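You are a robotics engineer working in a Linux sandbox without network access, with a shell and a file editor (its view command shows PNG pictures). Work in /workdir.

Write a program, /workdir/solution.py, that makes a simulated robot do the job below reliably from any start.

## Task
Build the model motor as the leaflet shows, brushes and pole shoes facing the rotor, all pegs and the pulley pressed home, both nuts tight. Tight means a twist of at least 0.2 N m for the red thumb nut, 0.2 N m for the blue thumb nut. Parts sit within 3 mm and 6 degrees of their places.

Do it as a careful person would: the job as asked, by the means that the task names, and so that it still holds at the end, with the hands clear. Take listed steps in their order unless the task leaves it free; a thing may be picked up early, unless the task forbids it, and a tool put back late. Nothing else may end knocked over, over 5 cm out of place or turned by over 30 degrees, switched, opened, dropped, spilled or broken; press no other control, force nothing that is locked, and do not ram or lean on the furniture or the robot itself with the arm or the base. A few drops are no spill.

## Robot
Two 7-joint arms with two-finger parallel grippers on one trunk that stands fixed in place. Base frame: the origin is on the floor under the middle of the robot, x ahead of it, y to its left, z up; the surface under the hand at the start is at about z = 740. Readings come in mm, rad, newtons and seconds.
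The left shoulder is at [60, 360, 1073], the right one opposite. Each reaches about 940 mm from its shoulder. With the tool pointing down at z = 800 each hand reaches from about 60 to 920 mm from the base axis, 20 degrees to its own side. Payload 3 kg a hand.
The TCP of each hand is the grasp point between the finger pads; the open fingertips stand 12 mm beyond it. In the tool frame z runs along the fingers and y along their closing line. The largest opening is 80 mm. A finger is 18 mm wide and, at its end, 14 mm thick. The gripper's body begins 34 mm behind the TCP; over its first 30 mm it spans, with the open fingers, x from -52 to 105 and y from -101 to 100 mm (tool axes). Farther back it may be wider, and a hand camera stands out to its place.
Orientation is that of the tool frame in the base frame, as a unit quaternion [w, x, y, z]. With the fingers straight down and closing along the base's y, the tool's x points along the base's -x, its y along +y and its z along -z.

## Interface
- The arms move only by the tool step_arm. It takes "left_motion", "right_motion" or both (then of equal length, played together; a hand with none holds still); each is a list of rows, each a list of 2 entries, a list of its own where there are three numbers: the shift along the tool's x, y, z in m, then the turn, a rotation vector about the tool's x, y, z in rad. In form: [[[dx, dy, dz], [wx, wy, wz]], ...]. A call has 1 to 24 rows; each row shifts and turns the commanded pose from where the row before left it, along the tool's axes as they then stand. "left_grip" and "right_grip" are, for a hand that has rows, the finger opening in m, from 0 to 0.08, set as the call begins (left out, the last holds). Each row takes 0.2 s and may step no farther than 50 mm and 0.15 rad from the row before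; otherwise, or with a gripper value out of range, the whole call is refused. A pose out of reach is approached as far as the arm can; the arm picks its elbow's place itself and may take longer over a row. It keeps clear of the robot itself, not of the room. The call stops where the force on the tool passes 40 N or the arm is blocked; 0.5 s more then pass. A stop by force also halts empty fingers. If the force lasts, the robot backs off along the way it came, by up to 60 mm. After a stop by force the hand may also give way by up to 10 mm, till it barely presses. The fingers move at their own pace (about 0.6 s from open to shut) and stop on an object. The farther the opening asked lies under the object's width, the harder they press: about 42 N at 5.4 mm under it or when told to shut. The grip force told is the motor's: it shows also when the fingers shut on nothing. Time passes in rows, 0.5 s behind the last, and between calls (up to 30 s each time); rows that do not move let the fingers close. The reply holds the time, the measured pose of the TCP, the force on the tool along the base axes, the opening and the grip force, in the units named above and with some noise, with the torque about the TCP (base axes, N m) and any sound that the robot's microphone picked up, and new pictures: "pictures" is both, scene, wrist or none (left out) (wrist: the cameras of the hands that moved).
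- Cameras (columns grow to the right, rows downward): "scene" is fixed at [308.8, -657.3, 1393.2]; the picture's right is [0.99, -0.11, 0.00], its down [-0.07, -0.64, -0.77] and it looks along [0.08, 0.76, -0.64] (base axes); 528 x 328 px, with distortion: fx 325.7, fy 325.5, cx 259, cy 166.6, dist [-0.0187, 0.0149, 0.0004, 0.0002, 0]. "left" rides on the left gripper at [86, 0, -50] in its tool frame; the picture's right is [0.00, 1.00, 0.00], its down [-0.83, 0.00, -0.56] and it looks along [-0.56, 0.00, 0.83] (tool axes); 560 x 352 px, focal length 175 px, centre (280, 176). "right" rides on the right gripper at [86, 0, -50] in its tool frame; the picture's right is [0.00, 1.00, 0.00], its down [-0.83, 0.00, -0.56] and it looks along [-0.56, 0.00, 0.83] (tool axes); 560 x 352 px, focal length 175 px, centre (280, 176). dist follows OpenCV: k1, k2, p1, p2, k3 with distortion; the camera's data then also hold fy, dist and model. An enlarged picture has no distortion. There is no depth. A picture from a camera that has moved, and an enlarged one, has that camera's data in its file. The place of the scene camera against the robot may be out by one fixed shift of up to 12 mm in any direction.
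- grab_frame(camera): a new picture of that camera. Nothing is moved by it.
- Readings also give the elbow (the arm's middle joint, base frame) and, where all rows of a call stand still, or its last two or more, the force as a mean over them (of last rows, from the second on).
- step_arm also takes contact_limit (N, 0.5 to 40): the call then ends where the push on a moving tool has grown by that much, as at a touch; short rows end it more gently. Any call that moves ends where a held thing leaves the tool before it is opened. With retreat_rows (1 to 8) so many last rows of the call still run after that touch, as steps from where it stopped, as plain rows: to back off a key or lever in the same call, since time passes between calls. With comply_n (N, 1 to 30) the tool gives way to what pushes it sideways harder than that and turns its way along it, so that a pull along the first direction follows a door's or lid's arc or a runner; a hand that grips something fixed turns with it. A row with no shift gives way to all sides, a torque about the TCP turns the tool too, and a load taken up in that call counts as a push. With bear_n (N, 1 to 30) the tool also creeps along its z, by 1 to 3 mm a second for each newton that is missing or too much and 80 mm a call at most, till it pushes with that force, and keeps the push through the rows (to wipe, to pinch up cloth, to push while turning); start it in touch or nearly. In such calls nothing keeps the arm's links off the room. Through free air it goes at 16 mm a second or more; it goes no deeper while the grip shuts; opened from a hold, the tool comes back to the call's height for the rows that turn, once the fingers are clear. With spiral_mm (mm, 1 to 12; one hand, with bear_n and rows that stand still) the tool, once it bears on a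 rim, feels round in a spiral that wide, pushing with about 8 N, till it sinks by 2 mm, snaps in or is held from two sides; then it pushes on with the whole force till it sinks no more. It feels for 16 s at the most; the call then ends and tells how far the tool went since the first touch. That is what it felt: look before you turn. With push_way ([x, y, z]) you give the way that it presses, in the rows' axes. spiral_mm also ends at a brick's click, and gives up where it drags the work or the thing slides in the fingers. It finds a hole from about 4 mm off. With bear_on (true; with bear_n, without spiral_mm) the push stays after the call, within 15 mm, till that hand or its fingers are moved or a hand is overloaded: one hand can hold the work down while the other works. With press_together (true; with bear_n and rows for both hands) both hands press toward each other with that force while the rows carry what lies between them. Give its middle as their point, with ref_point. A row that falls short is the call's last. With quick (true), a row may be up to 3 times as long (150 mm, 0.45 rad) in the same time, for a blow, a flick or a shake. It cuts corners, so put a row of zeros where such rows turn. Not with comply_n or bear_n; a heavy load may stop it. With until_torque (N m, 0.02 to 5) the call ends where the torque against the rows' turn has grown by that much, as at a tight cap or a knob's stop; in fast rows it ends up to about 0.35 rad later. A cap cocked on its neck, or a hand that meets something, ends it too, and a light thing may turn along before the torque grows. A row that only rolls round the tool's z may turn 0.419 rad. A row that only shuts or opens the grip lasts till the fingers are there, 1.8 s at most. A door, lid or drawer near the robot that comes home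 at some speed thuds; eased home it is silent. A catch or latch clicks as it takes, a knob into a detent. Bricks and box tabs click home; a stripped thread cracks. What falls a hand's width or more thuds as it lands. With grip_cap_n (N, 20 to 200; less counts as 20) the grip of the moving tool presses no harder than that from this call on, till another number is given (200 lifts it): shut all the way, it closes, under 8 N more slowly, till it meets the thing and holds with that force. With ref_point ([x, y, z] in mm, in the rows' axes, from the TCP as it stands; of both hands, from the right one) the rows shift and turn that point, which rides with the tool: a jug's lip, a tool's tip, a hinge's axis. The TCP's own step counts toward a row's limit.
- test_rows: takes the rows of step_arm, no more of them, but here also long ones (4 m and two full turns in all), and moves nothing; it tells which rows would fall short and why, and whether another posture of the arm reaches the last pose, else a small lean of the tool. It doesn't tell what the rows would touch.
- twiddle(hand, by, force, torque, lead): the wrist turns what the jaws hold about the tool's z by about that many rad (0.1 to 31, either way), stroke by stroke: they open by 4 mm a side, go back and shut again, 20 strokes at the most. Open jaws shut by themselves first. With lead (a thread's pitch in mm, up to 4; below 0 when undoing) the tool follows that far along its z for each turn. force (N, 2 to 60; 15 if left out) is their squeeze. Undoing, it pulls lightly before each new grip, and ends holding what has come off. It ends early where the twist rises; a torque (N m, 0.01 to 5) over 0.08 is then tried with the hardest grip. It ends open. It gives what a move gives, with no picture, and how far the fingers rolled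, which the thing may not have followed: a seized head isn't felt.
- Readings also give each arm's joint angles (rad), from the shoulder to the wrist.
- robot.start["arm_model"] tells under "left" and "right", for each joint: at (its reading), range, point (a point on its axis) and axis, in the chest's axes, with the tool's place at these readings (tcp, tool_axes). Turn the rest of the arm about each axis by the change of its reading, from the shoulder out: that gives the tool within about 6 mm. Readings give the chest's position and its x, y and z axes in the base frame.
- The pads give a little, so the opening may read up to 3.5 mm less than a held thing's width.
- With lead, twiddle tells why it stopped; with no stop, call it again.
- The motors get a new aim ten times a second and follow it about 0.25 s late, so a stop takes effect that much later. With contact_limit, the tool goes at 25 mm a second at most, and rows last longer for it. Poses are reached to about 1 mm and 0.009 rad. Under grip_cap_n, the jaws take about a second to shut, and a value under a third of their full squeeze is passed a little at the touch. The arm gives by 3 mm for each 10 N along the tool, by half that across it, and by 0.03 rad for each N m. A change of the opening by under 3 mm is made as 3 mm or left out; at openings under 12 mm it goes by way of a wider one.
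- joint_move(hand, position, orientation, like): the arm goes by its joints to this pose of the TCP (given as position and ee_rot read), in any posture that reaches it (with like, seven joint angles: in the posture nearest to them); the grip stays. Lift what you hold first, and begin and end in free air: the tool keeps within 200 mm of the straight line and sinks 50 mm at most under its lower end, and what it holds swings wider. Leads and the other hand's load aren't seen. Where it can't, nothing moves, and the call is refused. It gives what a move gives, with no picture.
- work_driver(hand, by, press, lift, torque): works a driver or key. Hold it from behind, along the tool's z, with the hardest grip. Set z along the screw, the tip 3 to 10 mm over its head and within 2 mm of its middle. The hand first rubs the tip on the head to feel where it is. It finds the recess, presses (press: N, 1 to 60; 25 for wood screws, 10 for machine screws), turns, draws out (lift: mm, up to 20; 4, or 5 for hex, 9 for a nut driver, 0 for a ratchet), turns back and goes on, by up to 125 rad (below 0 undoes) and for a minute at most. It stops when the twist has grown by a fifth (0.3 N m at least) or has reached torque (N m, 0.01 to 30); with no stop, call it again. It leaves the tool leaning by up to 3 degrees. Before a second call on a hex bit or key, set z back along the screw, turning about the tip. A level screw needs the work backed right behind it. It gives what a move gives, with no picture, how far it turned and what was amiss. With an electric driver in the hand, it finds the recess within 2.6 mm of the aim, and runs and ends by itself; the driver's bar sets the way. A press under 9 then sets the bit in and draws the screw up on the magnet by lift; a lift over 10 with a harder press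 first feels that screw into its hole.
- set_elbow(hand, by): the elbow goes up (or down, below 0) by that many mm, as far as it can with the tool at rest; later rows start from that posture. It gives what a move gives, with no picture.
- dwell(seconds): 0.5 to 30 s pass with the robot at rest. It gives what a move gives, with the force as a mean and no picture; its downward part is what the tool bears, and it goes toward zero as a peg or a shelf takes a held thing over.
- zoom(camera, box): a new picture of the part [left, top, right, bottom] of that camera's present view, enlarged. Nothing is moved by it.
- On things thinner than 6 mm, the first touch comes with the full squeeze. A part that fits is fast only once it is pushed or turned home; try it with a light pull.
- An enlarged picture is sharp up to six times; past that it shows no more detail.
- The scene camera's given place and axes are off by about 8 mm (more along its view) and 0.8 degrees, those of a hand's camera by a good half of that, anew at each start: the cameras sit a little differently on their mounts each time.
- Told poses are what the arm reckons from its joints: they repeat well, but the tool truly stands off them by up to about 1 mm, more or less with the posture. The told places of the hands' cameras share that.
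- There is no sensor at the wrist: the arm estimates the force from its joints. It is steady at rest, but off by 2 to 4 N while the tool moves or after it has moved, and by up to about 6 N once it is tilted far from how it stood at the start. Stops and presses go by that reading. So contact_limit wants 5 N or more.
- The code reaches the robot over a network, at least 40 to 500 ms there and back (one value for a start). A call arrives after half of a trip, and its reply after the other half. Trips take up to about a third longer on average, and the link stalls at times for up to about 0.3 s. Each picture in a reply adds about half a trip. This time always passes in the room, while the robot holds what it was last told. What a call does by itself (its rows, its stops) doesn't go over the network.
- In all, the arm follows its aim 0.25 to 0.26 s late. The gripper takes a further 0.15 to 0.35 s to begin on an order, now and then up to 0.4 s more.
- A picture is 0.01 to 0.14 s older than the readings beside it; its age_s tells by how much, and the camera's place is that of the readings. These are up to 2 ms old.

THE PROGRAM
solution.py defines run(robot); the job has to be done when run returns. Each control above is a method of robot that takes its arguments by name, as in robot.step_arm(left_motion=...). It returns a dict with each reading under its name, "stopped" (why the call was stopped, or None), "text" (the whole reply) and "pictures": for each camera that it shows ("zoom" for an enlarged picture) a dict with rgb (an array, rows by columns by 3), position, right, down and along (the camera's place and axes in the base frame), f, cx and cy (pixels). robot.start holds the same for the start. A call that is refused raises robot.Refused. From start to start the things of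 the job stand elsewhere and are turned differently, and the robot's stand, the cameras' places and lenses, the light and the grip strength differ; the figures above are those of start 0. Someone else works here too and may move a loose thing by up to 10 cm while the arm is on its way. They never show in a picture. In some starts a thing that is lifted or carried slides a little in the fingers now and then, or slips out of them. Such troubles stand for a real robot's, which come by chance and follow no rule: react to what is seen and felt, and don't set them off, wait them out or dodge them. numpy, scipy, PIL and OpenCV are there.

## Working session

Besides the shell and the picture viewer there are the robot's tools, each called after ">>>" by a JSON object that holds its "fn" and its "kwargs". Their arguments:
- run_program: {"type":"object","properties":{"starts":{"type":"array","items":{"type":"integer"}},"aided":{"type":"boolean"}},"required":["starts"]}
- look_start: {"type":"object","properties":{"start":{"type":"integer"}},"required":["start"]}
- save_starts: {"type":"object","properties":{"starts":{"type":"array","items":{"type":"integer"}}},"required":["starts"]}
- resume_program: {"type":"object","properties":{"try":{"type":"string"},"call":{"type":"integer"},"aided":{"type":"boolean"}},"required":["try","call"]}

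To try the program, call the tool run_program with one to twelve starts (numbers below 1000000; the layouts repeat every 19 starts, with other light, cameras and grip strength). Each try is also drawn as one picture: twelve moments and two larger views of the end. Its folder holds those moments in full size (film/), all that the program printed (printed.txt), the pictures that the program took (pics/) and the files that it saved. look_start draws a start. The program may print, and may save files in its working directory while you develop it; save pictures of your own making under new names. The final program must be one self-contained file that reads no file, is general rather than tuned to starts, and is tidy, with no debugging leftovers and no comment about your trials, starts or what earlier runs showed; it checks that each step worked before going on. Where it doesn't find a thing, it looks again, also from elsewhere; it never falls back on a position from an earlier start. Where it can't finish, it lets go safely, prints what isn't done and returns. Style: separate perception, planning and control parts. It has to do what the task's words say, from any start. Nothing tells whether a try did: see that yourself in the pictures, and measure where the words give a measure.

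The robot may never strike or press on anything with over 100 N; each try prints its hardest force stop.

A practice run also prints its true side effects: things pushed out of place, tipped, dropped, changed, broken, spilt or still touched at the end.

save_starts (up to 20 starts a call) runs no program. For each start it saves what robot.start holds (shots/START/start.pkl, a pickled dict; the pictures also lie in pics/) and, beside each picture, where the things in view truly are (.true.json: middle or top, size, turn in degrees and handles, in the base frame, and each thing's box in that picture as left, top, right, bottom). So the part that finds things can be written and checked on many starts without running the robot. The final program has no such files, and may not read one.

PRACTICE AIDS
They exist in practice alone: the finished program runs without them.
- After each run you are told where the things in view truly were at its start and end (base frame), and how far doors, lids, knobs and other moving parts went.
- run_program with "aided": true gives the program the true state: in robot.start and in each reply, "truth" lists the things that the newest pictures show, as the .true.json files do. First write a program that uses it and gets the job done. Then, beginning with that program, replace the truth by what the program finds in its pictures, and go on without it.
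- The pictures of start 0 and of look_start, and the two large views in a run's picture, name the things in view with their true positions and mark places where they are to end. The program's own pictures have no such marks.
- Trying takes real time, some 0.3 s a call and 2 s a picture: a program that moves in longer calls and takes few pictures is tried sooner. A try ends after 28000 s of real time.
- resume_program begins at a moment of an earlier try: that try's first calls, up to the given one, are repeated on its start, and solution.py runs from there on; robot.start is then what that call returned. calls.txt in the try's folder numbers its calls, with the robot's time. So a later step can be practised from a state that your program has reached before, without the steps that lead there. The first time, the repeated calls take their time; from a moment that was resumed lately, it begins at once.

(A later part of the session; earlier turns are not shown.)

```bash
cd /workdir; cat src/a_geometry.py src/b_kit.py
```

```text
"""Builds the model motor of the leaflet with two arms.

The file has five parts: geometry, the kit's shapes, perception, planning and control;
the job's steps follow at the end. Lengths are in mm, angles in rad unless named degrees.
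Poses are 4 x 4 matrices; a_b or a "in" b means the pose of a in the frame of b.
"""
import collections
import contextlib
import functools
import itertools
import operator
from dataclasses import dataclass, field

import cv2
import numpy as np
from scipy.spatial import ConvexHull, KDTree
from scipy.spatial.transform import Rotation

# ======================================================================================
# Geometry
# ======================================================================================

X, Y, Z = np.eye(3)
UP = Z
first = operator.itemgetter(0)


def pose(position=(0, 0, 0), rotation=None):
    out = np.eye(4)
    out[:3, 3] = position
    if rotation is not None:
        out[:3, :3] = rotation
    return out


def shift(x=0.0, y=0.0, z=0.0):
    return pose((x, y, z))


def rotation_of(vector):
    return cv2.Rodrigues(np.asarray(vector, float))[0]


def vector_of(rotation):
    return Rotation.from_matrix(rotation).as_rotvec()


def turn(axis, degrees):
    return pose(rotation=rotation_of(np.eye(3)["xyz".index(axis)] * np.radians(degrees)))


def twist(six):
    """The pose made of a shift (first three) and a rotation vector (last three)."""
    return pose(six[:3], rotation_of(six[3:]))


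def inverse(frame):
    return pose(-frame[:3, :3].T @ frame[:3, 3], frame[:3, :3].T)


def carry(frame, points):
    return np.asarray(points, float) @ frame[:3, :3].T + frame[:3, 3]


def unit(vectors):
    vectors = np.asarray(vectors, float)
    return vectors / np.maximum(np.linalg.norm(vectors, axis=-1, keepdims=True), 1e-12)


def frame_from(position, y_axis, z_axis):
    z_axis = unit(z_axis)
    x_axis = unit(np.cross(y_axis, z_axis))
    return pose(position, np.column_stack([x_axis, np.cross(z_axis, x_axis), z_axis]))


def upright(axis):
    """A turn that makes the axis point up."""
    return inverse(frame_from((0, 0, 0), Y if abs(axis[1]) < 0.9 else X, axis))


def gap(a, b):
    """Distance (mm) and angle (degrees) between two poses."""
    cosine = (np.sum(a[:3, :3] * b[:3, :3]) - 1) / 2
    return np.linalg.norm(a[:3, 3] - b[:3, 3]), np.degrees(np.arccos(np.clip(cosine, -1, 1)))


def between(a, b, share):
    swing = vector_of(a[:3, :3].T @ b[:3, :3])
    return pose(a[:3, 3] + share * (b[:3, 3] - a[:3, 3]), a[:3, :3] @ rotation_of(share * swing))


def heading(vector):
    return np.degrees(np.arctan2(vector[1], vector[0]))


def wrap(degrees):
    return (degrees + 180.0) % 360.0 - 180.0


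class Solid:
    """A convex body of one colour, kept as corners, planes and edges."""

    def __init__(self, corners, colour, outline=True):
        self.corners = np.asarray(corners, float)
        self.colour = colour
        self.outline = outline
        hull = ConvexHull(self.corners)
        self.planes, face = np.unique(np.round(hull.equations, 5) + 0.0, axis=0, return_inverse=True)
        self.triangles = self.corners[hull.simplices]
        self.triangle_normals = hull.equations[:, :3]
        self.edges = []
        for i, k in itertools.product(range(len(face)), range(3)):
            j = hull.neighbors[i, k]
            if i < j and face[i] != face[j]:
                ends = self.corners[np.delete(hull.simplices[i], k)]
                self.edges.append((*ends, hull.equations[i, :3], hull.equations[j, :3]))

    def depth(self, points):
        """How far the points lie outside (negative: inside)."""
        return (points @ self.planes[:, :3].T + self.planes[:, 3]).max(axis=-1)

    def blocks(self, points, eye):
        """Whether the solid lies between each point and the eye."""
        start = points @ self.planes[:, :3].T + self.planes[:, 3] + 0.15
        slope = (eye - points) @ self.planes[:, :3].T
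        cross = -start / np.where(np.abs(slope) < 1e-9, 1e-9, slope)
        enter = np.where(slope < 0, cross, 0.0).max(axis=1)
        leave = np.where(slope >= 0, cross, 1.0).min(axis=1)
        return np.maximum(enter, 0.0) < np.minimum(leave, 1.0)


def box(xs, ys, zs, colour, outline=True):
    return Solid(list(itertools.product(xs, ys, zs)), colour, outline)


def lathe(profile, colour, at=np.eye(4), sides=24):
    """A convex body turned about z from (radius, z) pairs."""
    angles = np.arange(sides) * 2 * np.pi / sides
    corners = [(r * np.cos(a), r * np.sin(a), z) for r, z in profile for a in angles]
    return Solid(carry(at, corners), colour)


def circle(centre, radius, facing=1, at=np.eye(4), sides=16):
    """The strokes of a circle drawn on a face that looks along +z or -z."""
    angles = np.arange(sides + 1) * 2 * np.pi / sides
    radius /= np.cos(np.pi / sides)
    points = carry(at, centre + radius * np.column_stack([np.cos(angles), np.sin(angles), 0 * angles]))
    return [(a, b, facing * at[:3, 2]) for a, b in zip(points, points[1:])]


def rectangle(centre, half_x, half_y):
    points = [np.add(centre, (i * half_x, j * half_y, 0)) for i, j in ((1, 1), (-1, 1), (-1, -1), (1, -1), (1, 1))]
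    return [(a, b, UP) for a, b in zip(points, points[1:])]


class Shape:
    """Solids and strokes drawn on them, sampled along the edges and over the surface."""

    CREASE = np.cos(np.radians(40))

    def __init__(self, solids, strokes=(), spacing=1.5):
        self.solids, self.strokes = solids, strokes
        self.colours = list(dict.fromkeys(solid.colour for solid in solids))
        self.corners = np.vstack([solid.corners for solid in solids])
        self.middle = (self.corners.min(axis=0) + self.corners.max(axis=0)) / 2
        self.radius = np.linalg.norm(self.corners - self.middle, axis=1).max()
        self._sample_edges(strokes, spacing)
        self._sample_surface(2 * spacing)

    def _sample_edges(self, strokes, spacing):
        edges = [(*edge, edge[2] @ edge[3] < self.CREASE, 1 + self.colours.index(solid.colour))
                 for solid in self.solids if solid.outline for edge in solid.edges]
        edges += [(a, b, normal, normal, True, 0) for a, b, normal in strokes]
        rows = []
        for a, b, one, other, sharp, group in edges:
            length = np.linalg.norm(b - a)
            count = max(1, round(length / spacing))
            for k in range(count):
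                rows.append([*(a + (k + 0.5) / count * (b - a)), *unit(b - a), *one, *other, sharp,
                             min(length / count / spacing, 1.0), group])
        rows = np.array(rows)
        bare = [self.depth(rows[:, :3] + 0.3 * unit(rows[:, k:k + 3] + 0.3 * rows[:, j:j + 3])) > 0.02
                for k, j in ((6, 9), (9, 6))]
        rows = rows[bare[0] & bare[1]]
        self.edge_points, self.edge_tangents = rows[:, 0:3], rows[:, 3:6]
        self.edge_faces = rows[:, 6:12].reshape(-1, 2, 3)
        self.edge_sharp, self.edge_weights, self.edge_groups = rows[:, 12] > 0, rows[:, 13], rows[:, 14].astype(int)

    def _sample_surface(self, spacing):
        random = np.random.default_rng(0)
        points, normals, colours = [], [], []
        for solid in self.solids:
            a, b, c = solid.triangles.transpose(1, 0, 2)
            areas = np.linalg.norm(np.cross(b - a, c - a), axis=1) / 2
            count = int(areas.sum() / spacing ** 2) + 1
            picks = np.searchsorted(np.cumsum(areas), (np.arange(count) + 0.5) * areas.sum() / count)
            points.append(np.einsum("nk,nkd->nd", random.dirichlet((1, 1, 1), count), solid.triangles[picks]))
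            normals.append(solid.triangle_normals[picks])
            colours += [solid.colour] * count
        points, normals = np.vstack(points), np.vstack(normals)
        outside = self.depth(points + 0.3 * normals) > 0.05
        self.skin_points, self.skin_normals = points[outside], normals[outside]
        self.skin_colours = np.array(colours)[outside]
        self.cloud = np.vstack([self.skin_points, self.edge_points[self.edge_sharp][::2]])

    def stable_ups(self):
        """The axes that can point up while the shape lies still on a level top."""
        centre = self.skin_points.mean(axis=0)
        ups = []
        for *normal, offset in np.unique(np.round(ConvexHull(self.corners).equations, 3), axis=0):
            foot = carry(upright(normal), self.corners[self.corners @ normal + offset > -0.3] - centre)[:, :2]
            if -ConvexHull(foot, qhull_options="QJ").equations[:, 2].max() > 0.2 * -(centre @ normal + offset):
                ups.append(-unit(normal))
        return ups

    def depth(self, points):
        return np.min([solid.depth(points) for solid in self.solids], axis=0)

    def blocks(self, points, eye):
        return np.any([solid.blocks(points, eye) for solid in self.solids], axis=0)

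    def edges_seen_from(self, eye):
        """Indices of the creases and contours that show from a point in the shape's frame."""
        front = np.einsum("nkd,nd->nk", self.edge_faces, eye - self.edge_points) > 0
        index = np.flatnonzero(np.where(self.edge_sharp, front.any(axis=1), front[:, 0] != front[:, 1]))
        return index[~self.blocks(self.edge_points[index], eye)]

    def skin_seen_from(self, eye):
        facing = np.sum(self.skin_normals * unit(eye - self.skin_points), axis=1)
        index = np.flatnonzero(facing > 0.25)
        return index[~self.blocks(self.skin_points[index], eye)]


def joined(pieces):
    """One shape from (shape, pose, whether its edges count) triples."""
    solids = [Solid(carry(at, solid.corners), solid.colour, solid.outline and drawn)
              for shape, at, drawn in pieces for solid in shape.solids]
    strokes = [(carry(at, a), carry(at, b), at[:3, :3] @ normal)
               for shape, at, drawn in pieces if drawn for a, b, normal in shape.strokes]
    return Shape(solids, strokes, spacing=2.0)


# ======================================================================================
# The kit. Every part is described as it stands in the finished motor: z up, x along the
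# rotor towards the pulley, the origin in the middle of the face that it sits on.
# ======================================================================================

TABLE = 740.0
BASE_HEIGHT = 22.0
AXIS_HEIGHT = 35.5
HOLDER_HEIGHT = 20.0
ALONG_X = turn("y", 90)


def peg(x, y, length):
    return lathe([(2, 0), (2, 1.6 - length), (0.8, -length)], "metal", shift(x, y), sides=12)


def post_shape(colour):
    solids = [box((-7, 7), (-24, 24), (0, 27), colour), box((-7, 7), (-8.3, 8.3), (27, 31.3), "brass")]
    strokes = [(np.array([x, y, 27.0]), np.array([x, 8.3 * np.sign(y), 27]), unit([x, 0, 0]))
               for x in (-7, 7) for y in (-24, 24)]
    cheek = [(4.5, 31.3), (8.3, 31.3), (8.3, 41), (6.6, 41), (4.5, 38.4)]
    for side in (-1, 1):
        solids += [box((-7, 7), (8.3 * side, 24 * side), (27, 41), colour), peg(0, 15 * side, 14),
                   Solid([(x, y * side, z) for x in (-7, 7) for y, z in cheek], "brass")]
        strokes += circle(np.array([0, 15 * side, 41]), 4.0)
    return Shape(solids, strokes)


def cap_shape(colour):
    return Shape([box((-6.7, 6.7), (-23.7, 23.7), (0.3, 14.7), colour), peg(0, -15, 10), peg(0, 15, 10)])


def brush_shape(colour):
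    return Shape([box((-6.75, 6.75), (-12.75, 12.75), (0.25, 47.75), colour), peg(0, -7, 14), peg(0, 7, 14),
                  box((-4, 4), (13, 19), (32, 40), "brass"), box((-3, 3), (19, 23.3), (33, 39), "black")])


def shoe_shape(colour):
    lip = [[(11, 38), (11, 56), (13.5, 56), (13.5, 46)], [(13.5, 46), (13.5, 56), (19, 56), (19, 53.5)]]
    solids = [box((-18, 18), (-11, 11), (0, 56), colour), peg(-9.5, 0, 14), peg(9.5, 0, 14),
              lathe([(7.9, 56), (7.9, 82.5), (6.5, 84)], "iron"),
              lathe([(2.8, 84), (2.8, 102), (2, 103)], "metal", sides=12)]
    solids += [Solid([(x, y, z) for x in (-18, 18) for y, z in piece], colour, outline=False) for piece in lip]
    rim = [(11, 38), (13.5, 46), (19, 53.5), (19, 56), (11, 56)]
    strokes = [(np.array([x, *a]), np.array([x, *b]), unit([x, 0, 0])) for x in (-18, 18) for a, b in zip(rim, rim[1:])]
    strokes += [(np.array([-18, 19, 56.0]), np.array([18, 19, 56.0]), facing) for facing in (UP, unit([0, 1, -0.5]))]
    return Shape(solids, strokes)


def rotor_shape():
    def drum(profile, colour):
        return lathe(profile, colour, ALONG_X)

    return Shape([drum([(20, -10), (20, 30)], "iron"), drum([(3, -87), (4, -86), (4, 85), (3, 86)], "metal"),
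                  drum([(7, -66), (7, -61)], "brass"), drum([(7, 45), (7, 50)], "brass"),
                  drum([(8.8, -50), (8.8, -26)], "copper"),
                  drum([(12, -18), (16.3, -15.3), (18, -13), (18, -10)], "copper"),
                  drum([(18, 30), (18, 33), (16.3, 35.3), (12, 38)], "copper")])


def pulley_shape():
    profiles = [[(17, -8), (17, -6), (13, -2)], [(13, -2), (13, 2)], [(13, 2), (17, 6), (17, 8)]]
    return Shape([lathe(profile, "orange", ALONG_X, sides=32) for profile in profiles],
                 circle(np.array([0, 0, -8.0]), 5.1, -1, ALONG_X))


def coil_shape():
    return Shape([lathe([(18.5, 0), (18.5, 2)], "black", sides=32), lathe([(17, 2), (17, 25)], "copper", sides=32),
                  lathe([(18.5, 25), (18.5, 27)], "black", sides=32)],
                 circle(np.array([0, 0, 27.0]), 8.5) + circle(np.zeros(3), 8.5, -1))


def bridge_shape():
    holes = [circle(np.array([0, y, z]), 3.8, facing) for y in (-33, 33) for z, facing in ((10, 1), (0, -1))]
    return Shape([box((-12, 12), (-47, 47), (0, 10), "metal")], sum(holes, []))


def nut_shape(colour):
    return Shape([lathe([(12.7, 4), (12.7, 14)], colour, sides=32), lathe([(7, 0), (7, 4)], colour, sides=16)],
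                 circle(np.array([0, 0, 14.0]), 3.1) + circle(np.zeros(3), 3.1, -1))


SOCKETS = [(x, y * side, 0.0) for x, y in ((-74, 15), (58, 15), (-38, 26), (-38, 40), (0.5, 33), (19.5, 33))
           for side in (-1, 1)]


# Changes of pose after which the base's outline or its markings look much the same from afar.
BASE_LOOK_ALIKES = [np.eye(4), turn("z", 180), shift(-16) @ turn("z", 180), shift(16) @ turn("z", 180), shift(14), shift(-14)]


def base_shape():
    strokes = [stroke for socket in SOCKETS for stroke in circle(np.array(socket), 2.6)]
    for x, y, half_x, half_y in ((-74, 0, 8.5, 25.5), (58, 0, 8.5, 25.5), (-38, -33, 9, 15), (-38, 33, 9, 15),
                                 (10, -33, 20, 13), (10, 33, 20, 13)):
        strokes += rectangle((x, y, 0), half_x, half_y) + rectangle((x, y, 0), half_x - 1.6, half_y - 1.6)
    return Shape([box((-95, 95), (-65, 65), (-BASE_HEIGHT, 0), "grey")], strokes, spacing=2.5)


def holder_shape():
    return Shape([box((-56, 56), (-70, 70), (0, HOLDER_HEIGHT), "wood")], spacing=2.5)


def leaflet_foot_shape():
    """The lowest row of the leaflet's pictures on its sloping stand; x points to the stand's back."""
    slope = turn("y", -60)
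    lines = [((s, -201), (s, 201)) for s in (13.3, 100.4)] + [((6, -210), (6, 210))]
    lines += [((13.3, y), (100.4, y)) for y in (-210, -201, -101, 0, 101, 201, 210)]
    strokes = [(carry(slope, (*a, 0)), carry(slope, (*b, 0)), slope[:3, 2]) for a, b in lines]
    strip = [(x, y, z) for x, z in ((3, 5.2), (52, 90), (52, 5.2)) for y in (-210, 210)]
    return Shape([Solid(strip, "white", outline=False)], strokes, spacing=4)


def leaflet_shape():
    return Shape([Solid([(x, y, z) for x, z in ((0, 0), (153, 265), (196, 0)) for y in (-210, 210)], "white")], spacing=4)


def rotor_rest_shape():
    """In the frame of the rotor that lies on it."""
    return Shape([box((-85, 90), (-22, 22), (-30, -24), "wood")]
                 + [box((x - 5, x + 5), (side * 4.5, side * 13.5), (-24, 3), "wood") for x in (-74, 58) for side in (-1, 1)],
                 spacing=2.5)


def pulley_rest_shape():
    """In the frame of the pulley that stands on it."""
    return Shape([box((-24, 24), (-24, 24), (-22, -12), "wood")], spacing=2.5)


HALF_TURN = [np.eye(4), turn("z", 180)]


def round_about(axis, step=15):
    return [turn(axis, degrees) for degrees in range(0, 360, step)]


@dataclass(eq=False)
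class Thing:
    """Something on the table, and where it is believed to be.

    rests: the ways it usually lies, as (its axis that points up, height of its lowest point).
    twins: the turns that leave it looking the same. last_seen: where it was before it went missing.
    headings: the range of degrees by which it may be turned on the table.
    """
    name: str
    shape: Shape
    rests: list
    twins: list
    frame: np.ndarray = None
    headings = (0, 360)
    last_seen = None
    mounted = False

    @property
    def body(self):
        return self.shape, self.frame

    @property
    def middle(self):
        return carry(self.frame, self.shape.middle)

    @property
    def corners(self):
        return carry(self.frame, self.shape.corners)

    @property
    def cloud(self):
        return carry(self.frame, self.shape.cloud)

    def forget(self):
        if self.frame is not None:
            self.last_seen, self.frame = self.middle, None

    def lies_at_rest(self):
        height = self.corners[:, 2].min() - TABLE
        return any((self.frame @ twin)[2, :3] @ up > 0.9993 and abs(height - lift - level) < 1.5
                   for up, lift in self.rests for twin in self.twins for level in (0, HOLDER_HEIGHT))


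@dataclass(eq=False)
class Part(Thing):
    """A part of the motor.

    seat: its pose on the base. travel: how far it slides home along way, once it has entered.
    fit: "pressed", "loose" or "screwed". pinches: (point, closing axis, width) where jaws can hold it.
    span: how far apart along y two fingertips can bear on it to turn it on the table.
    """
    seat: np.ndarray = None
    travel: float = 0.0
    fit: str = "pressed"
    pinches: list = field(default_factory=list)
    way: np.ndarray = field(default_factory=lambda: -Z)
    span: float = 0.0
    tight = False

    @property
    def goes_on_sideways(self):
        return self.way[2] == 0

    @property
    def sits_firmly(self):
        return self.fit == "pressed" and not self.goes_on_sideways


def motor_parts():
    """The parts in the order of the leaflet."""
    flat = [(X, 0), (-X, 0)]

    def post(colour, x):
        pinches = [((0, 0, z), Y, 48) for z in (8, 15, 22, 29, 35)] + [((0, 0, 20.5), Z, 41)]
        pinches += [((0, y, z), X, 14) for y in (-15, 0, 15) for z in (9, 20)] + [((0, 15, 33), X, 14), ((0, -15, 33), X, 14)]
        return Part(f"{colour} post", post_shape(colour), flat[:1], HALF_TURN, None, shift(x), 14, "pressed", pinches)

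    def cap(colour, x):
        pinches = [((0, 0, 7.5), Y, 47.5), ((0, 0, 7.5), Z, 14.5)] + [((0, y, 7.5), X, 13.5) for y in (-14, 0, 14)]
        return Part(f"{colour} cap", cap_shape(colour), flat[:1], HALF_TURN, None, shift(x, 0, 41), 10, "pressed", pinches)

    def brush(colour, side):
        pinches = [((0, 0, z), Y, 25.5) for z in (8, 14, 20)] + [((0, 0, z), X, 13.5) for z in (10, 25, 40)]
        seat = shift(-38, 33 * side) @ turn("z", 90 + 90 * side)
        return Part(f"{colour} brush holder", brush_shape(colour), flat, [np.eye(4)], None, seat, 14, "pressed", pinches)

    def shoe(colour, side):
        pinches = [((0, 0, z), X, 36) for z in (10, 22, 34, 46)] + [((0, 0, z), Y, 22) for z in (12, 26)]
        pinches += [((0, 0, 72), turn("z", degrees)[:3, 0], 15.8) for degrees in (0, 45, 90, 135)]
        rests = [(Y, 0), (unit([0, -1, 0.145]), 0)]
        seat = shift(10, 33 * side) @ turn("z", 90 + 90 * side)
        return Part(f"{colour} pole shoe", shoe_shape(colour), rests, [np.eye(4)], None, seat, 14, "pressed", pinches)

    def coil(name, side):
        twins = [flip @ spin for flip in (np.eye(4), shift(z=27) @ turn("x", 180)) for spin in round_about("z")]
        pinches = [((0, 0, 13.5), Y, 37), ((0, 0, 13.5), Z, 27)]
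        return Part(name, coil_shape(), [(Z, 0)], twins, None, shift(10, 33 * side, 56), 28, "loose", pinches)

    def nut(colour, side):
        return Part(f"{colour} nut", nut_shape(colour), [(Z, 0)], round_about("z"), None, shift(10, 33 * side, 94),
                    9, "screwed", [((0, 0, 9), Y, 25.5)])

    rotor = Part("rotor", rotor_shape(), [(Z, 10), (Z, 0)], round_about("x"), None, shift(z=AXIS_HEIGHT), 10, "loose",
                 [((10, 0, 0), Y, 40)])
    pulley = Part("pulley", pulley_shape(), [(Z, 5), *flat], round_about("x"), None, shift(82, 0, AXIS_HEIGHT), 12,
                  "pressed", [((0, 0, 0), Y, 34), ((0, 0, 5), X, 16)], -X)
    twins = [flip @ spin for flip in (np.eye(4), shift(z=10) @ turn("x", 180)) for spin in HALF_TURN]
    bridge = Part("bridge", bridge_shape(), [(Z, 0)], twins, None, shift(10, 0, 84), 19, "loose",
                  [((0, y, z), X, 24) for y in (0, -14, 14, -28, 28, -40, 40, -47, 47) for z in (3.5, 6.5)]
                  + [((0, 0, 5), Z, 10)], span=56)
    return [post("black", -74), post("white", 58), rotor, cap("black", -74), cap("white", 58), pulley,
            brush("yellow", -1), brush("green", 1), shoe("red", -1), shoe("blue", 1),
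            coil("first coil", 1), coil("second coil", -1), bridge, nut("red", -1), nut("blue", 1)]


# The hand as boxes (x, y and z ranges) in the tool frame: body, rear block, camera, its rod, wrist.
HAND_BODY = [(-20, 20, -101, 101, -48, -34), (-26, 26, -102, 102, -70, -48), (-32, 32, -102, 102, -150, -70),
             (-52, -20, -17, 17, -82, -45), (70, 108, -17, 17, -84, -46), (25, 75, -8, 8, -104, -66),
             (-46, 46, -46, 46, -215, -105)]
FINGER = [(-9, 9, 0, 15, -7, 12), (-10, 10, 9, 21, -16, -7), (-11, 11, 12, 27.5, -34, -16)]


def finger_boxes(opening):
    half = opening / 2
    return [(x0, x1, *sorted((side * (half + y0), side * (half + y1))), z0, z1)
            for side in (-1, 1) for x0, x1, y0, y1, z0, z1 in FINGER]


@functools.lru_cache(maxsize=None)
def hand_shape(opening, with_camera=True):
    """The hand at a whole-numbered opening; without the camera it is what that camera sees of it."""
    boxes = np.array(finger_boxes(opening) + (HAND_BODY if with_camera else HAND_BODY[:3]), float)
    if not with_camera:
        boxes += (-1, 1) * 3
    return Shape([box(*b.reshape(3, 2), "hand") for b in boxes], spacing=4)
```

```bash
cd /workdir; cat src/c_vision.py src/d_search.py
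```

```text
# ======================================================================================
# Perception: pictures, and fitting shapes to them
# ======================================================================================

NOMINAL_MOUNT = frame_from((86, 0, -50), (-0.827, 0, -0.5623), (-0.5623, 0, 0.827))


def sample(image, pixels):
    """Bilinear look-up of an image at an array of (column, row)."""
    grid = pixels.astype(np.float32).reshape(len(pixels), -1, 2)
    values = cv2.remap(image, grid, None, cv2.INTER_LINEAR, borderMode=cv2.BORDER_REPLICATE)
    return values.reshape(pixels.shape[:-1] + image.shape[2:])


class View:
    """One undistorted picture of a hand camera, with what may stand in its way."""

    def __init__(self, picture, tool, mount, hiders=()):
        self.rgb = picture["rgb"]
        self.focal = picture["f"]
        self.centre = np.array([picture["cx"], picture["cy"]]) - 0.5
        self.size = np.array(self.rgb.shape[1::-1])
        self.tool = tool
        self.camera = tool @ mount
        self.hiders = list(hiders)
        self.smooth = cv2.GaussianBlur(self.rgb.astype(np.float32), (0, 0), 1.0)
        self.slopes = [cv2.Sobel(self.smooth, -1, *order, scale=1 / 8) for order in ((1, 0), (0, 1))]
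        self.grain = max(float(np.median(np.linalg.norm(self.slopes[0], axis=2))), 0.35)

    def pixels(self, in_camera):
        return in_camera[..., :2] / np.maximum(in_camera[..., 2:], 1.0) * self.focal + self.centre

    def project(self, points):
        return self.pixels(carry(inverse(self.camera), points))

    def rays(self, pixels):
        flat = (np.asarray(pixels, float) - self.centre) / self.focal
        return np.concatenate([flat, np.ones_like(flat[..., :1])], axis=-1) @ self.camera[:3, :3].T

    def on_level(self, pixels, height):
        rays, eye = self.rays(pixels), self.camera[:3, 3]
        return eye + rays * (height - eye[2]) / np.minimum(rays[..., 2:], -1e-3)

    def contains(self, pixels, margin=2):
        return np.all((pixels >= margin) & (pixels <= self.size - 1 - margin), axis=-1)

    def shows(self, points, others=()):
        """Which points are in the picture and not behind a known thing."""
        free = self.contains(self.project(points))
        eye = self.camera[:3, 3]
        for shape, frame in [*self.hiders, *others]:
            towards, to_middle = unit(points - eye), carry(frame, shape.middle) - eye
            near = free & (np.linalg.norm(np.cross(towards, to_middle), axis=1) < shape.radius)
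            if near.any():
                back = inverse(frame)
                free[near] = ~shape.blocks(carry(back, points[near]), carry(back, eye))
        return free

    def strength(self, contrast):
        """0 to 1: how surely a colour slope is an edge and not grain or shading."""
        return contrast ** 2 / (contrast ** 2 + (1.5 + 3 * self.grain) ** 2)


@dataclass
class Matches:
    """Points of a shape's edges, and the lines in a picture on which they were found."""
    points: np.ndarray
    normals: np.ndarray
    targets: np.ndarray
    strengths: np.ndarray
    weights: np.ndarray
    scales: np.ndarray
    groups: np.ndarray

    def misfit(self, view, in_camera):
        """Distance of each point from its line, in mm at the thing."""
        return (np.sum(view.pixels(carry(in_camera, self.points)) * self.normals, axis=1) - self.targets) * self.scales


def match_edges(shape, view, in_camera, reach, others=()):
    """Looks across each visible edge, up to reach mm to either side, for the likeliest slope."""
    index = shape.edges_seen_from(inverse(in_camera)[:3, 3])
    index = index[view.shows(carry(view.camera @ in_camera, shape.edge_points[index]), others)]
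    if len(index) < 5:
        return None
    points = shape.edge_points[index]
    seen = carry(in_camera, points)
    pixels, scales = view.pixels(seen), seen[:, 2] / view.focal
    along = view.pixels(carry(in_camera, points + 0.1 * shape.edge_tangents[index])) - pixels
    weights = shape.edge_weights[index] * np.minimum(np.linalg.norm(along, axis=1) * scales / 0.1, 1.0)
    along = unit(along)
    normals = along[:, ::-1] * (1, -1)
    span = max(reach / np.median(scales), 2.0)
    offsets = np.arange(-np.ceil(span) - 1, np.ceil(span) + 2)
    grid = pixels[:, None] + offsets[:, None] * normals[:, None]
    gx, gy = (sum(sample(slope, grid + k * along[:, None]) for k in (-1.5, 0, 1.5)) / 3 for slope in view.slopes)
    across = np.linalg.norm(gx * normals[:, :1, None] + gy * normals[:, 1:, None], axis=2)
    askew = np.linalg.norm(gx * along[:, :1, None] + gy * along[:, 1:, None], axis=2)
    before, middle, after = across[:, :-2], across[:, 1:-1], across[:, 2:]
    strengths = view.strength(np.maximum(across - askew, 0)[:, 1:-1]) * ((middle >= before) & (middle > after))
    best = np.argmax(strengths * middle ** 0.3 * np.exp(-(offsets[1:-1] / span) ** 2), axis=1)
    rows = np.arange(len(best))
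    a, b, c = before[rows, best], middle[rows, best], after[rows, best]
    found = offsets[1:-1][best] + np.clip((a - c) / np.minimum(2 * (a - 2 * b + c), -1e-6), -0.5, 0.5)
    return Matches(points, normals, np.sum(pixels * normals, axis=1) + found, strengths[rows, best], weights, scales,
                   shape.edge_groups[index])


def align(shape, views, in_camera, spread, reaches, others=()):
    """Finds the parameters for which in_camera(parameters, view) lays the shape on its edges.

    The parameters start at zero and are held to about +- spread; reaches narrows the search round by round.
    """
    spread = np.asarray(spread, float)
    values = np.zeros(len(spread))
    nudges = np.diag(spread * 1e-3)
    for reach in reaches:
        found = [(view, match_edges(shape, view, in_camera(values, view), reach, others)) for view in views]
        found = [(view, matches) for view, matches in found if matches is not None]
        if not found:
            break
        trust = np.concatenate([matches.strengths * matches.weights for _, matches in found])
        noise = np.concatenate([np.maximum(0.35 * reach, 0.7 * matches.scales) for _, matches in found])

        def misfits(parameters):
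            return np.concatenate([matches.misfit(view, in_camera(parameters, view)) for view, matches in found])

        errors = misfits(values)
        jacobian = np.column_stack([(misfits(values + nudge) - errors) * 1e3 for nudge in nudges])
        step = np.zeros(len(spread))
        for _ in range(4):
            weights = trust / (1 + ((errors + jacobian @ step) / noise) ** 2) ** 2 / (2 * noise) ** 2
            normal = jacobian.T @ (weights[:, None] * jacobian) + np.eye(len(spread))
            step = -np.linalg.solve(normal, jacobian.T @ (weights * errors) + values / spread)
        values = values + step * spread
    return values


def strict_mean(values, weights, groups):
    """A mean in which a small group that fails counts for more than its size."""
    sizes = np.bincount(groups, weights)
    means = np.bincount(groups, weights * values) / np.maximum(sizes, 1e-9)
    return np.exp(np.sqrt(sizes) @ np.log(means + 0.1) / max(np.sqrt(sizes).sum(), 1e-9)) - 0.1


def edge_support(shape, views, frame, others=(), tolerance=0.7):
    """How well the pictures bear out the visible edges (0 to 1), and their length in samples."""
    borne, weights, groups = [np.zeros(1)], [np.full(1, 1e-3)], [np.zeros(1, int)]
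    for view in views:
        in_camera = inverse(view.camera) @ frame
        matches = match_edges(shape, view, in_camera, 1.2 * tolerance, others)
        if matches is not None:
            close = np.exp(-(matches.misfit(view, in_camera) / np.maximum(tolerance, 1.5 * matches.scales)) ** 2)
            borne.append(matches.strengths * close)
            weights.append(matches.weights)
            groups.append(2 * matches.groups + (np.abs(matches.normals[:, 0]) > 0.707))
    weights = np.concatenate(weights)
    return strict_mean(np.concatenate(borne), weights, np.concatenate(groups)), weights.sum()


def about_middle(shape, frame, six):
    """The pose moved by a shift and a turn about the shape's middle, both along the outer axes."""
    middle = carry(frame, shape.middle)
    return pose(middle + six[:3], rotation_of(six[3:])) @ pose(-middle) @ frame


def fit_pose(shape, views, frame, spread, reaches=(3, 3, 2, 1.2, 0.8, 0.6), others=()):
    """Refines a pose in the base frame; spread holds three lengths and three angles in degrees."""
    def in_camera(six, view):
        return inverse(view.camera) @ about_middle(shape, frame, six)

    spread = np.r_[spread[:3], np.radians(spread[3:])]
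    return about_middle(shape, frame, align(shape, views, in_camera, spread, reaches, others))


def fit_in_jaws(shape, view, others, in_tool, pivot, play, start=(0, 0, 0)):
    """Refines the pose of a held shape in the tool's frame; gives (support, pose).

    The pads leave it free only to slide between them and to swivel about the pivot, by about
    play (mm, degrees). start is such a change to begin from: (along x, along z, degrees).
    """
    begin = pose(pivot) @ shift(start[0], 0, start[1]) @ turn("y", start[2])

    def changed(six):
        return begin @ twist(six) @ pose(-pivot) @ in_tool

    to_camera = inverse(view.camera) @ view.tool
    spread = [play[0], 0.3, play[0], *np.radians([0.3, play[1], 0.3])]
    reaches = (3, 2, 1.2, 0.8, 0.6) if play[0] > 1 else (1.5, 1, 0.8, 0.6)
    found = changed(align(shape, [view], lambda six, _: to_camera @ changed(six), spread, reaches, others))
    return edge_support(shape, [view], view.tool @ found, others)[0], found


def fit_mount(shape, views, wide_views, frame, mount):
    """Fits a camera's mount together with the pose of a shape that lies flat; gives (support, mount, pose)."""
    def frame_at(values):
        return frame @ twist(np.r_[values[6:9], 0, 0, values[9]])

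    def in_camera(values, view):
        return inverse(view.tool @ mount @ twist(values[:6])) @ frame_at(values)

    values = align(shape, views + wide_views, in_camera, [5, 5, 8, 0.01, 0.01, 0.01, 8, 8, 1, 0.02],
                   [12, 12, 8, 8, 5, 5, 3, 3, 2, 1, 0.8, 0.6, 0.6])
    supports = [edge_support(shape, [view], view.camera @ in_camera(values, view))[0] for view in views]
    return np.mean(supports), mount @ twist(values[:6]), frame_at(values)


def bore_is_as_thought(view, frame):
    """Whether the pulley's face in view is bored or plain as its pose says; the bore shows dark."""
    face = np.sign(carry(inverse(frame), view.camera[:3, 3])[0])
    around = np.array([twin[:3, 1] for twin in round_about("x")])
    middle, rim = (sample(view.smooth, view.project(carry(frame, 8 * face * X + np.vstack([r * around for r in radii]))))
                   .sum(axis=-1) for radii in ((1, 2, 3), (8, 11)))
    return (middle.mean() < 0.75 * np.median(rim)) == (face < 0)


# ======================================================================================
# Perception: finding things in wide views of the table
# ======================================================================================

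# Red against green, yellow against blue and log brightness against the white table: (means, spreads).
TONES = {
    "red": ((0.35, 0.19, -0.7), (0.10, 0.08, 0.7)), "orange": ((0.26, 0.30, -0.55), (0.07, 0.07, 0.6)),
    "yellow": ((0.06, 0.29, -0.25), (0.05, 0.08, 0.6)), "green": ((-0.23, 0.03, -0.7), (0.09, 0.07, 0.7)),
    "blue": ((-0.08, -0.26, -0.6), (0.06, 0.07, 0.7)), "black": ((0.0, -0.015, -1.35), (0.04, 0.045, 0.5)),
    "white": ((0.0, -0.01, 0.05), (0.035, 0.04, 0.4)), "metal": ((-0.01, -0.02, -0.3), (0.035, 0.045, 0.6)),
    "grey": ((-0.01, -0.02, -0.25), (0.03, 0.035, 0.4)), "iron": ((0.02, 0.0, -0.65), (0.07, 0.07, 0.6)),
    "brass": ((0.08, 0.27, -0.5), (0.08, 0.11, 0.8)), "copper": ((0.22, 0.24, -0.8), (0.11, 0.10, 0.8)),
    "wood": ((0.07, 0.125, -0.38), (0.035, 0.04, 0.5)),
}
COLOURS = list(TONES)
SLANTS = 8
SURE = 0.55


def sphere(count):
    """Directions spread evenly over the sphere."""
    z = 1 - (2 * np.arange(count) + 1) / count
    angles = np.arange(count) * np.pi * (3 - np.sqrt(5))
    return np.column_stack([np.sqrt(1 - z * z) * np.cos(angles), np.sqrt(1 - z * z) * np.sin(angles), z])


SIGHT_LINES = sphere(240)


def white_of(rgb):
    """The colour of the white table top in a picture that shows plenty of it."""
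    pixels = rgb.reshape(-1, 3).astype(float)
    darkest = pixels.min(axis=1)
    low, high = np.percentile(darkest, [85, 97])
    return pixels[(darkest >= low) & (darkest <= high)].mean(axis=0)


class Panorama(View):
    """A wide view with half-sized maps of how well each pixel suits a colour or an edge's slant."""

    def __init__(self, picture, white, tool, mount, hiders=()):
        super().__init__(picture, tool, mount, hiders)
        red, green, blue = (self.smooth[::2, ::2] / white).astype(np.float32).transpose(2, 0, 1)
        total = red + green + blue + 0.1
        tones = np.stack([(red - green) / total, ((red + green) / 2 - blue) / total, np.log(total / 3)], axis=-1)
        self.likeness = np.array([np.exp(-0.5 * np.sum(((tones - np.float32(mean)) / np.float32(spread)) ** 2, axis=-1))
                                  for mean, spread in TONES.values()])
        gx, gy = self.slopes
        xx, yy, xy = np.sum(gx * gx, axis=2), np.sum(gy * gy, axis=2), np.sum(gx * gy, axis=2)
        strength, slant = self.strength(np.sqrt(xx + yy) / 1.5), np.arctan2(2 * xy, xx - yy)
        self.edges = np.array([cv2.dilate(strength * np.exp(2.5 * (np.cos(slant - 2 * np.pi * k / SLANTS) - 1)),
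                                          np.ones((2, 2)))[::2, ::2] for k in range(SLANTS)])
        self.widened = {}

    def half_pixels(self, length):
        """About how many pixels of the maps a length on the table spans."""
        return length * self.focal / 2 / (self.camera[2, 3] - TABLE)

    def near_edges(self, slack):
        """The edge maps, widened by slack mm, and weakened where edges run all ways."""
        slack = max(round(self.half_pixels(slack)), 1)
        if slack not in self.widened:
            kernel = cv2.getStructuringElement(cv2.MORPH_ELLIPSE, (2 * slack - 1, 2 * slack - 1))
            maps = np.array([cv2.GaussianBlur(cv2.dilate(edges, kernel), (0, 0), 0.8 * slack) for edges in self.edges])
            self.widened[slack] = maps - 0.5 * maps.mean(axis=0)
        return self.widened[slack]

    def promise(self, shape):
        """High where the shape's colours and edges of several slants come together."""
        reach = self.half_pixels(min(shape.radius, 60))
        promise = cv2.GaussianBlur(self.likeness[COLOURS.index(shape.colours[0])], (0, 0), reach / 5)
        for colour in {"brass", "copper"}.intersection(shape.colours):
            patches = cv2.blur(self.likeness[COLOURS.index(colour)], (3, 3))
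            promise *= 0.1 + np.minimum(cv2.dilate(patches, np.ones((int(2 * reach),) * 2)), 0.6)
        slants = np.array([cv2.blur(edges, (int(2.2 * reach),) * 2) for edges in self.edges]).clip(0)
        return promise * np.minimum(np.sqrt(np.max(slants[:SLANTS // 2] * slants[SLANTS // 2:], axis=0)), 0.025)

    def look_up(self, maps, layers, in_camera):
        scale = self.focal / 2 / np.maximum(in_camera[..., 2], 1)
        column, row = (np.clip(in_camera[..., k] * scale + (self.centre[k] / 2 + 0.5), 0, maps.shape[2 - k] - 1)
                       .astype(np.int32) for k in (0, 1))
        return maps[layers, row, column].mean(axis=-1)


@functools.lru_cache(maxsize=None)
def looks_of(shape, sight_line):
    """Edge and surface samples (about the middle) that show from one of the sight lines, and how telling they are."""
    eye = shape.middle + 400 * SIGHT_LINES[sight_line]
    edges, skin = shape.edges_seen_from(eye), shape.skin_seen_from(eye)
    edges = edges if len(edges) else np.arange(len(shape.edge_points))
    lengths = np.cumsum(shape.edge_weights[edges] * np.linalg.norm(
        np.cross(shape.edge_tangents[edges], SIGHT_LINES[sight_line]), axis=1))
    edges = edges[np.searchsorted(lengths, (np.arange(72) + 0.5) / 72 * lengths[-1])]
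    telling = (len(skin) / len(shape.skin_points)) ** 0.3
    skin = skin[np.linspace(0, len(skin) - 1, 32).astype(int)]
    return (shape.edge_points[edges] - shape.middle, shape.edge_tangents[edges], shape.skin_points[skin] - shape.middle,
            np.array([COLOURS.index(colour) for colour in shape.skin_colours[skin]]), telling)


class Templates:
    """A shape in many attitudes, as a panorama would show it near one point."""

    def __init__(self, shape, view, rotations, near):
        self.view = view
        self.eye, self.axes = view.camera[:3, 3], view.camera[:3, :3]
        sight_lines = np.argmax((unit(self.eye - near) @ rotations) @ SIGHT_LINES.T, axis=1)
        *samples, self.colours, self.telling = map(np.array, zip(*(looks_of(shape, k) for k in sight_lines)))
        self.edges, tangents, self.skin = (np.float32(rows @ rotations.transpose(0, 2, 1) @ self.axes) for rows in samples)
        seen = self.edges + (near - self.eye) @ self.axes
        along = view.pixels(seen + tangents) - view.pixels(seen)
        self.slants = np.rint(np.arctan2(along[..., 0], -along[..., 1]) / np.pi * SLANTS).astype(int) % SLANTS

    def scores(self, attitudes, middles, slack, stride=1):
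        """How well edges and colours agree, for pairs of an attitude's index and a place of the middle."""
        view, middles = self.view, np.float32((middles - self.eye) @ self.axes)[:, None]
        some = attitudes, slice(None, None, stride)
        edges = view.look_up(view.near_edges(slack), self.slants[some], middles + self.edges[some])
        colours = view.look_up(view.likeness, self.colours[some], middles + self.skin[some])
        return edges * (0.2 + colours) * self.telling[attitudes]


def attitudes_of(thing, rests, step):
    """Rotations for all headings of the rests, without look-alikes, and the middle's height for each."""
    twins = np.array(thing.twins)[:, :3, :3]
    rotations, heights = np.empty((0, 3, 3)), []
    for up, lift in rests:
        height = TABLE + lift - np.min((thing.shape.corners - thing.shape.middle) @ up)
        for degrees in np.arange(*thing.headings, step):
            rotation = (turn("z", degrees) @ upright(up))[:3, :3]
            traces = rotations.reshape(-1, 9) @ (rotation @ twins).reshape(-1, 9).T
            if np.all(traces < 1 + 2 * np.cos(np.radians(0.8 * step))):
                rotations = np.vstack([rotations, rotation[None]])
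                heights.append(height)
    return rotations, np.array(heights)


def scan(shape, view, spots, rotations, heights, slack):
    """Tries the shape in every attitude on the sight lines to some neighbouring spots; gives (score, pose) pairs."""
    eye = view.camera[:3, 3]
    middles = eye + (spots - eye) * ((heights[:, None] - eye[2]) / (spots[:, 2] - eye[2]))[..., None]
    templates = Templates(shape, view, rotations, middles.mean(axis=(0, 1)))
    attitude, spot = np.indices(middles.shape[:2]).reshape(2, -1)
    for stride, keep in ((5, len(spot) // 25 + 100), (1, 30)):
        scores = templates.scores(attitude, middles[attitude, spot], slack, stride)
        best = np.argsort(-scores)[:keep]
        attitude, spot, scores = attitude[best], spot[best], scores[best]
    return [(score, pose(middles[a, s], rotations[a]) @ pose(-shape.middle)) for score, a, s in zip(scores, attitude, spot)]


def likely_spots(shape, views, area, others, step, count):
    """Free spots of the area where the shape might lie, each with the view that looks most steeply on it."""
    xs, ys = (np.arange(low, high, step) for low, high in area)
    spots = np.stack([*np.meshgrid(xs, ys), np.full((len(ys), len(xs)), TABLE + 10)], axis=-1).reshape(-1, 3)
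    steepness, promise = np.zeros((2, len(views), len(spots)))
    for k, view in enumerate(views):
        pixels = view.project(spots)
        whole = view.contains(pixels, 2 * view.half_pixels(min(shape.radius, 60)))
        steepness[k] = unit(view.camera[:3, 3] - spots)[:, 2] * (0.5 * view.contains(pixels) + whole)
        inside = np.flatnonzero(steepness[k] > 0)
        if len(inside):
            promise[k, inside] = view.promise(shape)[tuple((pixels[inside, ::-1] / 2).astype(int).T)]
    chosen = steepness.argmax(axis=0)
    promise = promise[chosen, np.arange(len(spots))]
    order = np.argsort(-promise)
    order = order[promise[order] > 0.02 * promise.max()]
    for other, frame in others:
        near = np.linalg.norm(spots[order] - carry(frame, other.middle), axis=1) < other.radius + 10
        near[near] = other.depth(carry(inverse(frame), spots[order[near]] - (0, 0, 3))) < -1
        order = order[~near]
    return spots[order[:count]], chosen[order[:count]]


def same_pose(thing, a, b, distance, degrees):
    return (np.linalg.norm(carry(a, thing.shape.middle) - carry(b, thing.shape.middle)) < distance
            and any(gap(a @ twin, b)[1] < degrees for twin in thing.twins))


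def is_platform(shape):
    """Whether parts may lie on it: the holders, the rests and the base."""
    return shape.colours[0] in ("wood", "grey")


def onto_platform(shape, frame, view, others):
    """Slides a pose that was guessed on the table up the line of sight, if a platform is under it."""
    middle = carry(frame, shape.middle)
    ray = view.camera[:3, 3] - middle
    lifted = pose(HOLDER_HEIGHT * ray / ray[2]) @ frame
    probe = np.r_[carry(lifted, shape.middle)[:2], TABLE + HOLDER_HEIGHT - 3]
    on_top = any(is_platform(other) and other.depth(carry(inverse(place), probe)) < -3 for other, place in others)
    return lifted if on_top else frame


def guesses(thing, views, area, others, any_way_up):
    """The best distinct coarse poses of a thing, each with the view that gave it."""
    shape = thing.shape
    slack = np.clip(shape.radius / 22, 1.5, 5) + any_way_up
    step = np.clip(np.degrees(3 * slack / shape.radius), 16 if any_way_up else 4, 20)
    rests = [(up, 0) for up in sphere(int(40000 / step ** 2))] if any_way_up else thing.rests
    rotations, heights = attitudes_of(thing, rests, step)
    taken = [body for body in others if not (isinstance(thing, Part) and is_platform(body[0]))]
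    spots, chosen = likely_spots(shape, views, area, taken, 1.0 + 1.3 * slack, 1500000 // len(rotations))
    cells = np.column_stack([chosen, spots[:, :2] // 70])
    found = []
    for cell in np.unique(cells, axis=0):
        view, here = views[int(cell[0])], spots[np.all(cells == cell, axis=1)]
        found += [(score, frame, view) for score, frame in scan(shape, view, here, rotations, heights, slack)]
    found.sort(key=lambda entry: -entry[0])
    kept = []
    for score, frame, view in found:
        if len(kept) < (10 if any_way_up else 6) and score > 0.55 * found[0][0] and not any(
                same_pose(thing, frame, other, 6 * slack, 30) for other, _ in kept):
            kept.append((frame, view))
    return [(onto_platform(shape, frame, view, others), view) for frame, view in kept]


def climb(shape, views, frame, steps, count=200):
    """Improves a coarse pose by trying ever smaller random changes; the rows of steps span them."""
    random = np.random.default_rng(0)
    for size in 0.7 ** np.arange(7):
        changes = size * random.normal(size=(count, len(steps))) @ steps
        middle = carry(frame, shape.middle)
        rotations = Rotation.from_rotvec(changes[:, 3:]).as_matrix() @ frame[:3, :3]
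        scores = sum(Templates(shape, view, rotations, middle).scores(np.arange(count), middle + changes[:, :3], 3 * size)
                     for view in views)
        frame = about_middle(shape, frame, changes[np.argsort(-scores)[:count // 25]].mean(axis=0))
    return frame


def colour_support(shape, views, frame, others):
    """How well the shape's visible surface has its colours (0 to 1)."""
    values, groups = [np.zeros(1)], [np.array([COLOURS.index(shape.colours[0])])]
    for view in views:
        index = shape.skin_seen_from(carry(inverse(frame), view.camera[:3, 3]))[::2]
        points = carry(frame, shape.skin_points[index])
        shown = view.shows(points, others)
        columns, rows = (view.project(points[shown]) / 2 + 0.5).astype(int).T
        groups.append(np.array([COLOURS.index(colour) for colour in shape.skin_colours[index[shown]]], int))
        values.append(view.likeness[groups[-1], rows, columns])
    values = np.concatenate(values)
    return strict_mean(values, np.ones(len(values)), np.concatenate(groups))


def overlap(shape, frame, others):
    """How deep the shape reaches into the table or into other things."""
    points = carry(frame, shape.cloud[::4])
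    deepest = TABLE - points[:, 2].min()
    for other, place in others:
        if np.linalg.norm(carry(place, other.middle) - carry(frame, shape.middle)) < other.radius + shape.radius:
            deepest = max(deepest, -other.depth(carry(inverse(place), points)).min())
    return deepest


def belief_in(shape, views, frame, others):
    """0 to 1: how surely the panoramas show the shape at this pose."""
    support, length = edge_support(shape, views, frame, others, 1.2)
    sound = np.clip(2 - overlap(shape, frame, others) / 4, 0, 1) * min(length / (1.5 * min(shape.radius, 50)), 1)
    return support * min(colour_support(shape, views, frame, others) / 0.5, 1) * sound


def views_onto(point, views):
    return [view for view in views
            if view.contains(view.project(point), 20) and unit(view.camera[:3, 3] - point)[2] > 0.65]


def sharpen(thing, frame, view, views, others):
    """Fits a coarse pose to all views, both as it lies and free to tilt and rise; gives (belief, pose)."""
    shape, middle = thing.shape, carry(frame, thing.shape.middle)
    views = list(dict.fromkeys([view, *views_onto(middle, views)]))
    steps = np.diag([3, 3, 1, 0.2, 0.2, min(6 / shape.radius, 0.15)])
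    lying = climb(shape, views, frame, steps[[0, 1, 5]], 100)
    poses = [(0.04, fit_pose(shape, views, lying, (2, 2, 0.1, 0.1, 0.1, 2), (3, 2, 1.2), others))]
    if isinstance(thing, Part):
        ray = unit(view.camera[:3, 3] - middle)
        free = climb(shape, views, pose(7 * ray) @ frame, np.vstack([steps, [*(9 * ray), 0, 0, 0]]))
        poses.append((0.0, fit_pose(shape, views, free, (2, 2, 3, 5, 5, 3), (3, 2, 1.5, 1.2), others)))
    return max(((bonus + belief_in(shape, views, place, others), place) for bonus, place in poses), key=first)


def find(thing, views, area, others):
    """The likeliest pose of a thing within an area ((x from, to), (y from, to)), as (belief, pose)."""
    best = (0.0, None)
    for any_way_up in (False, True) if isinstance(thing, Part) else (False,):
        for frame, view in guesses(thing, views, area, others, any_way_up):
            best = max(best, sharpen(thing, frame, view, views, others), key=first)
        if best[0] > SURE:
            break
    return best
```

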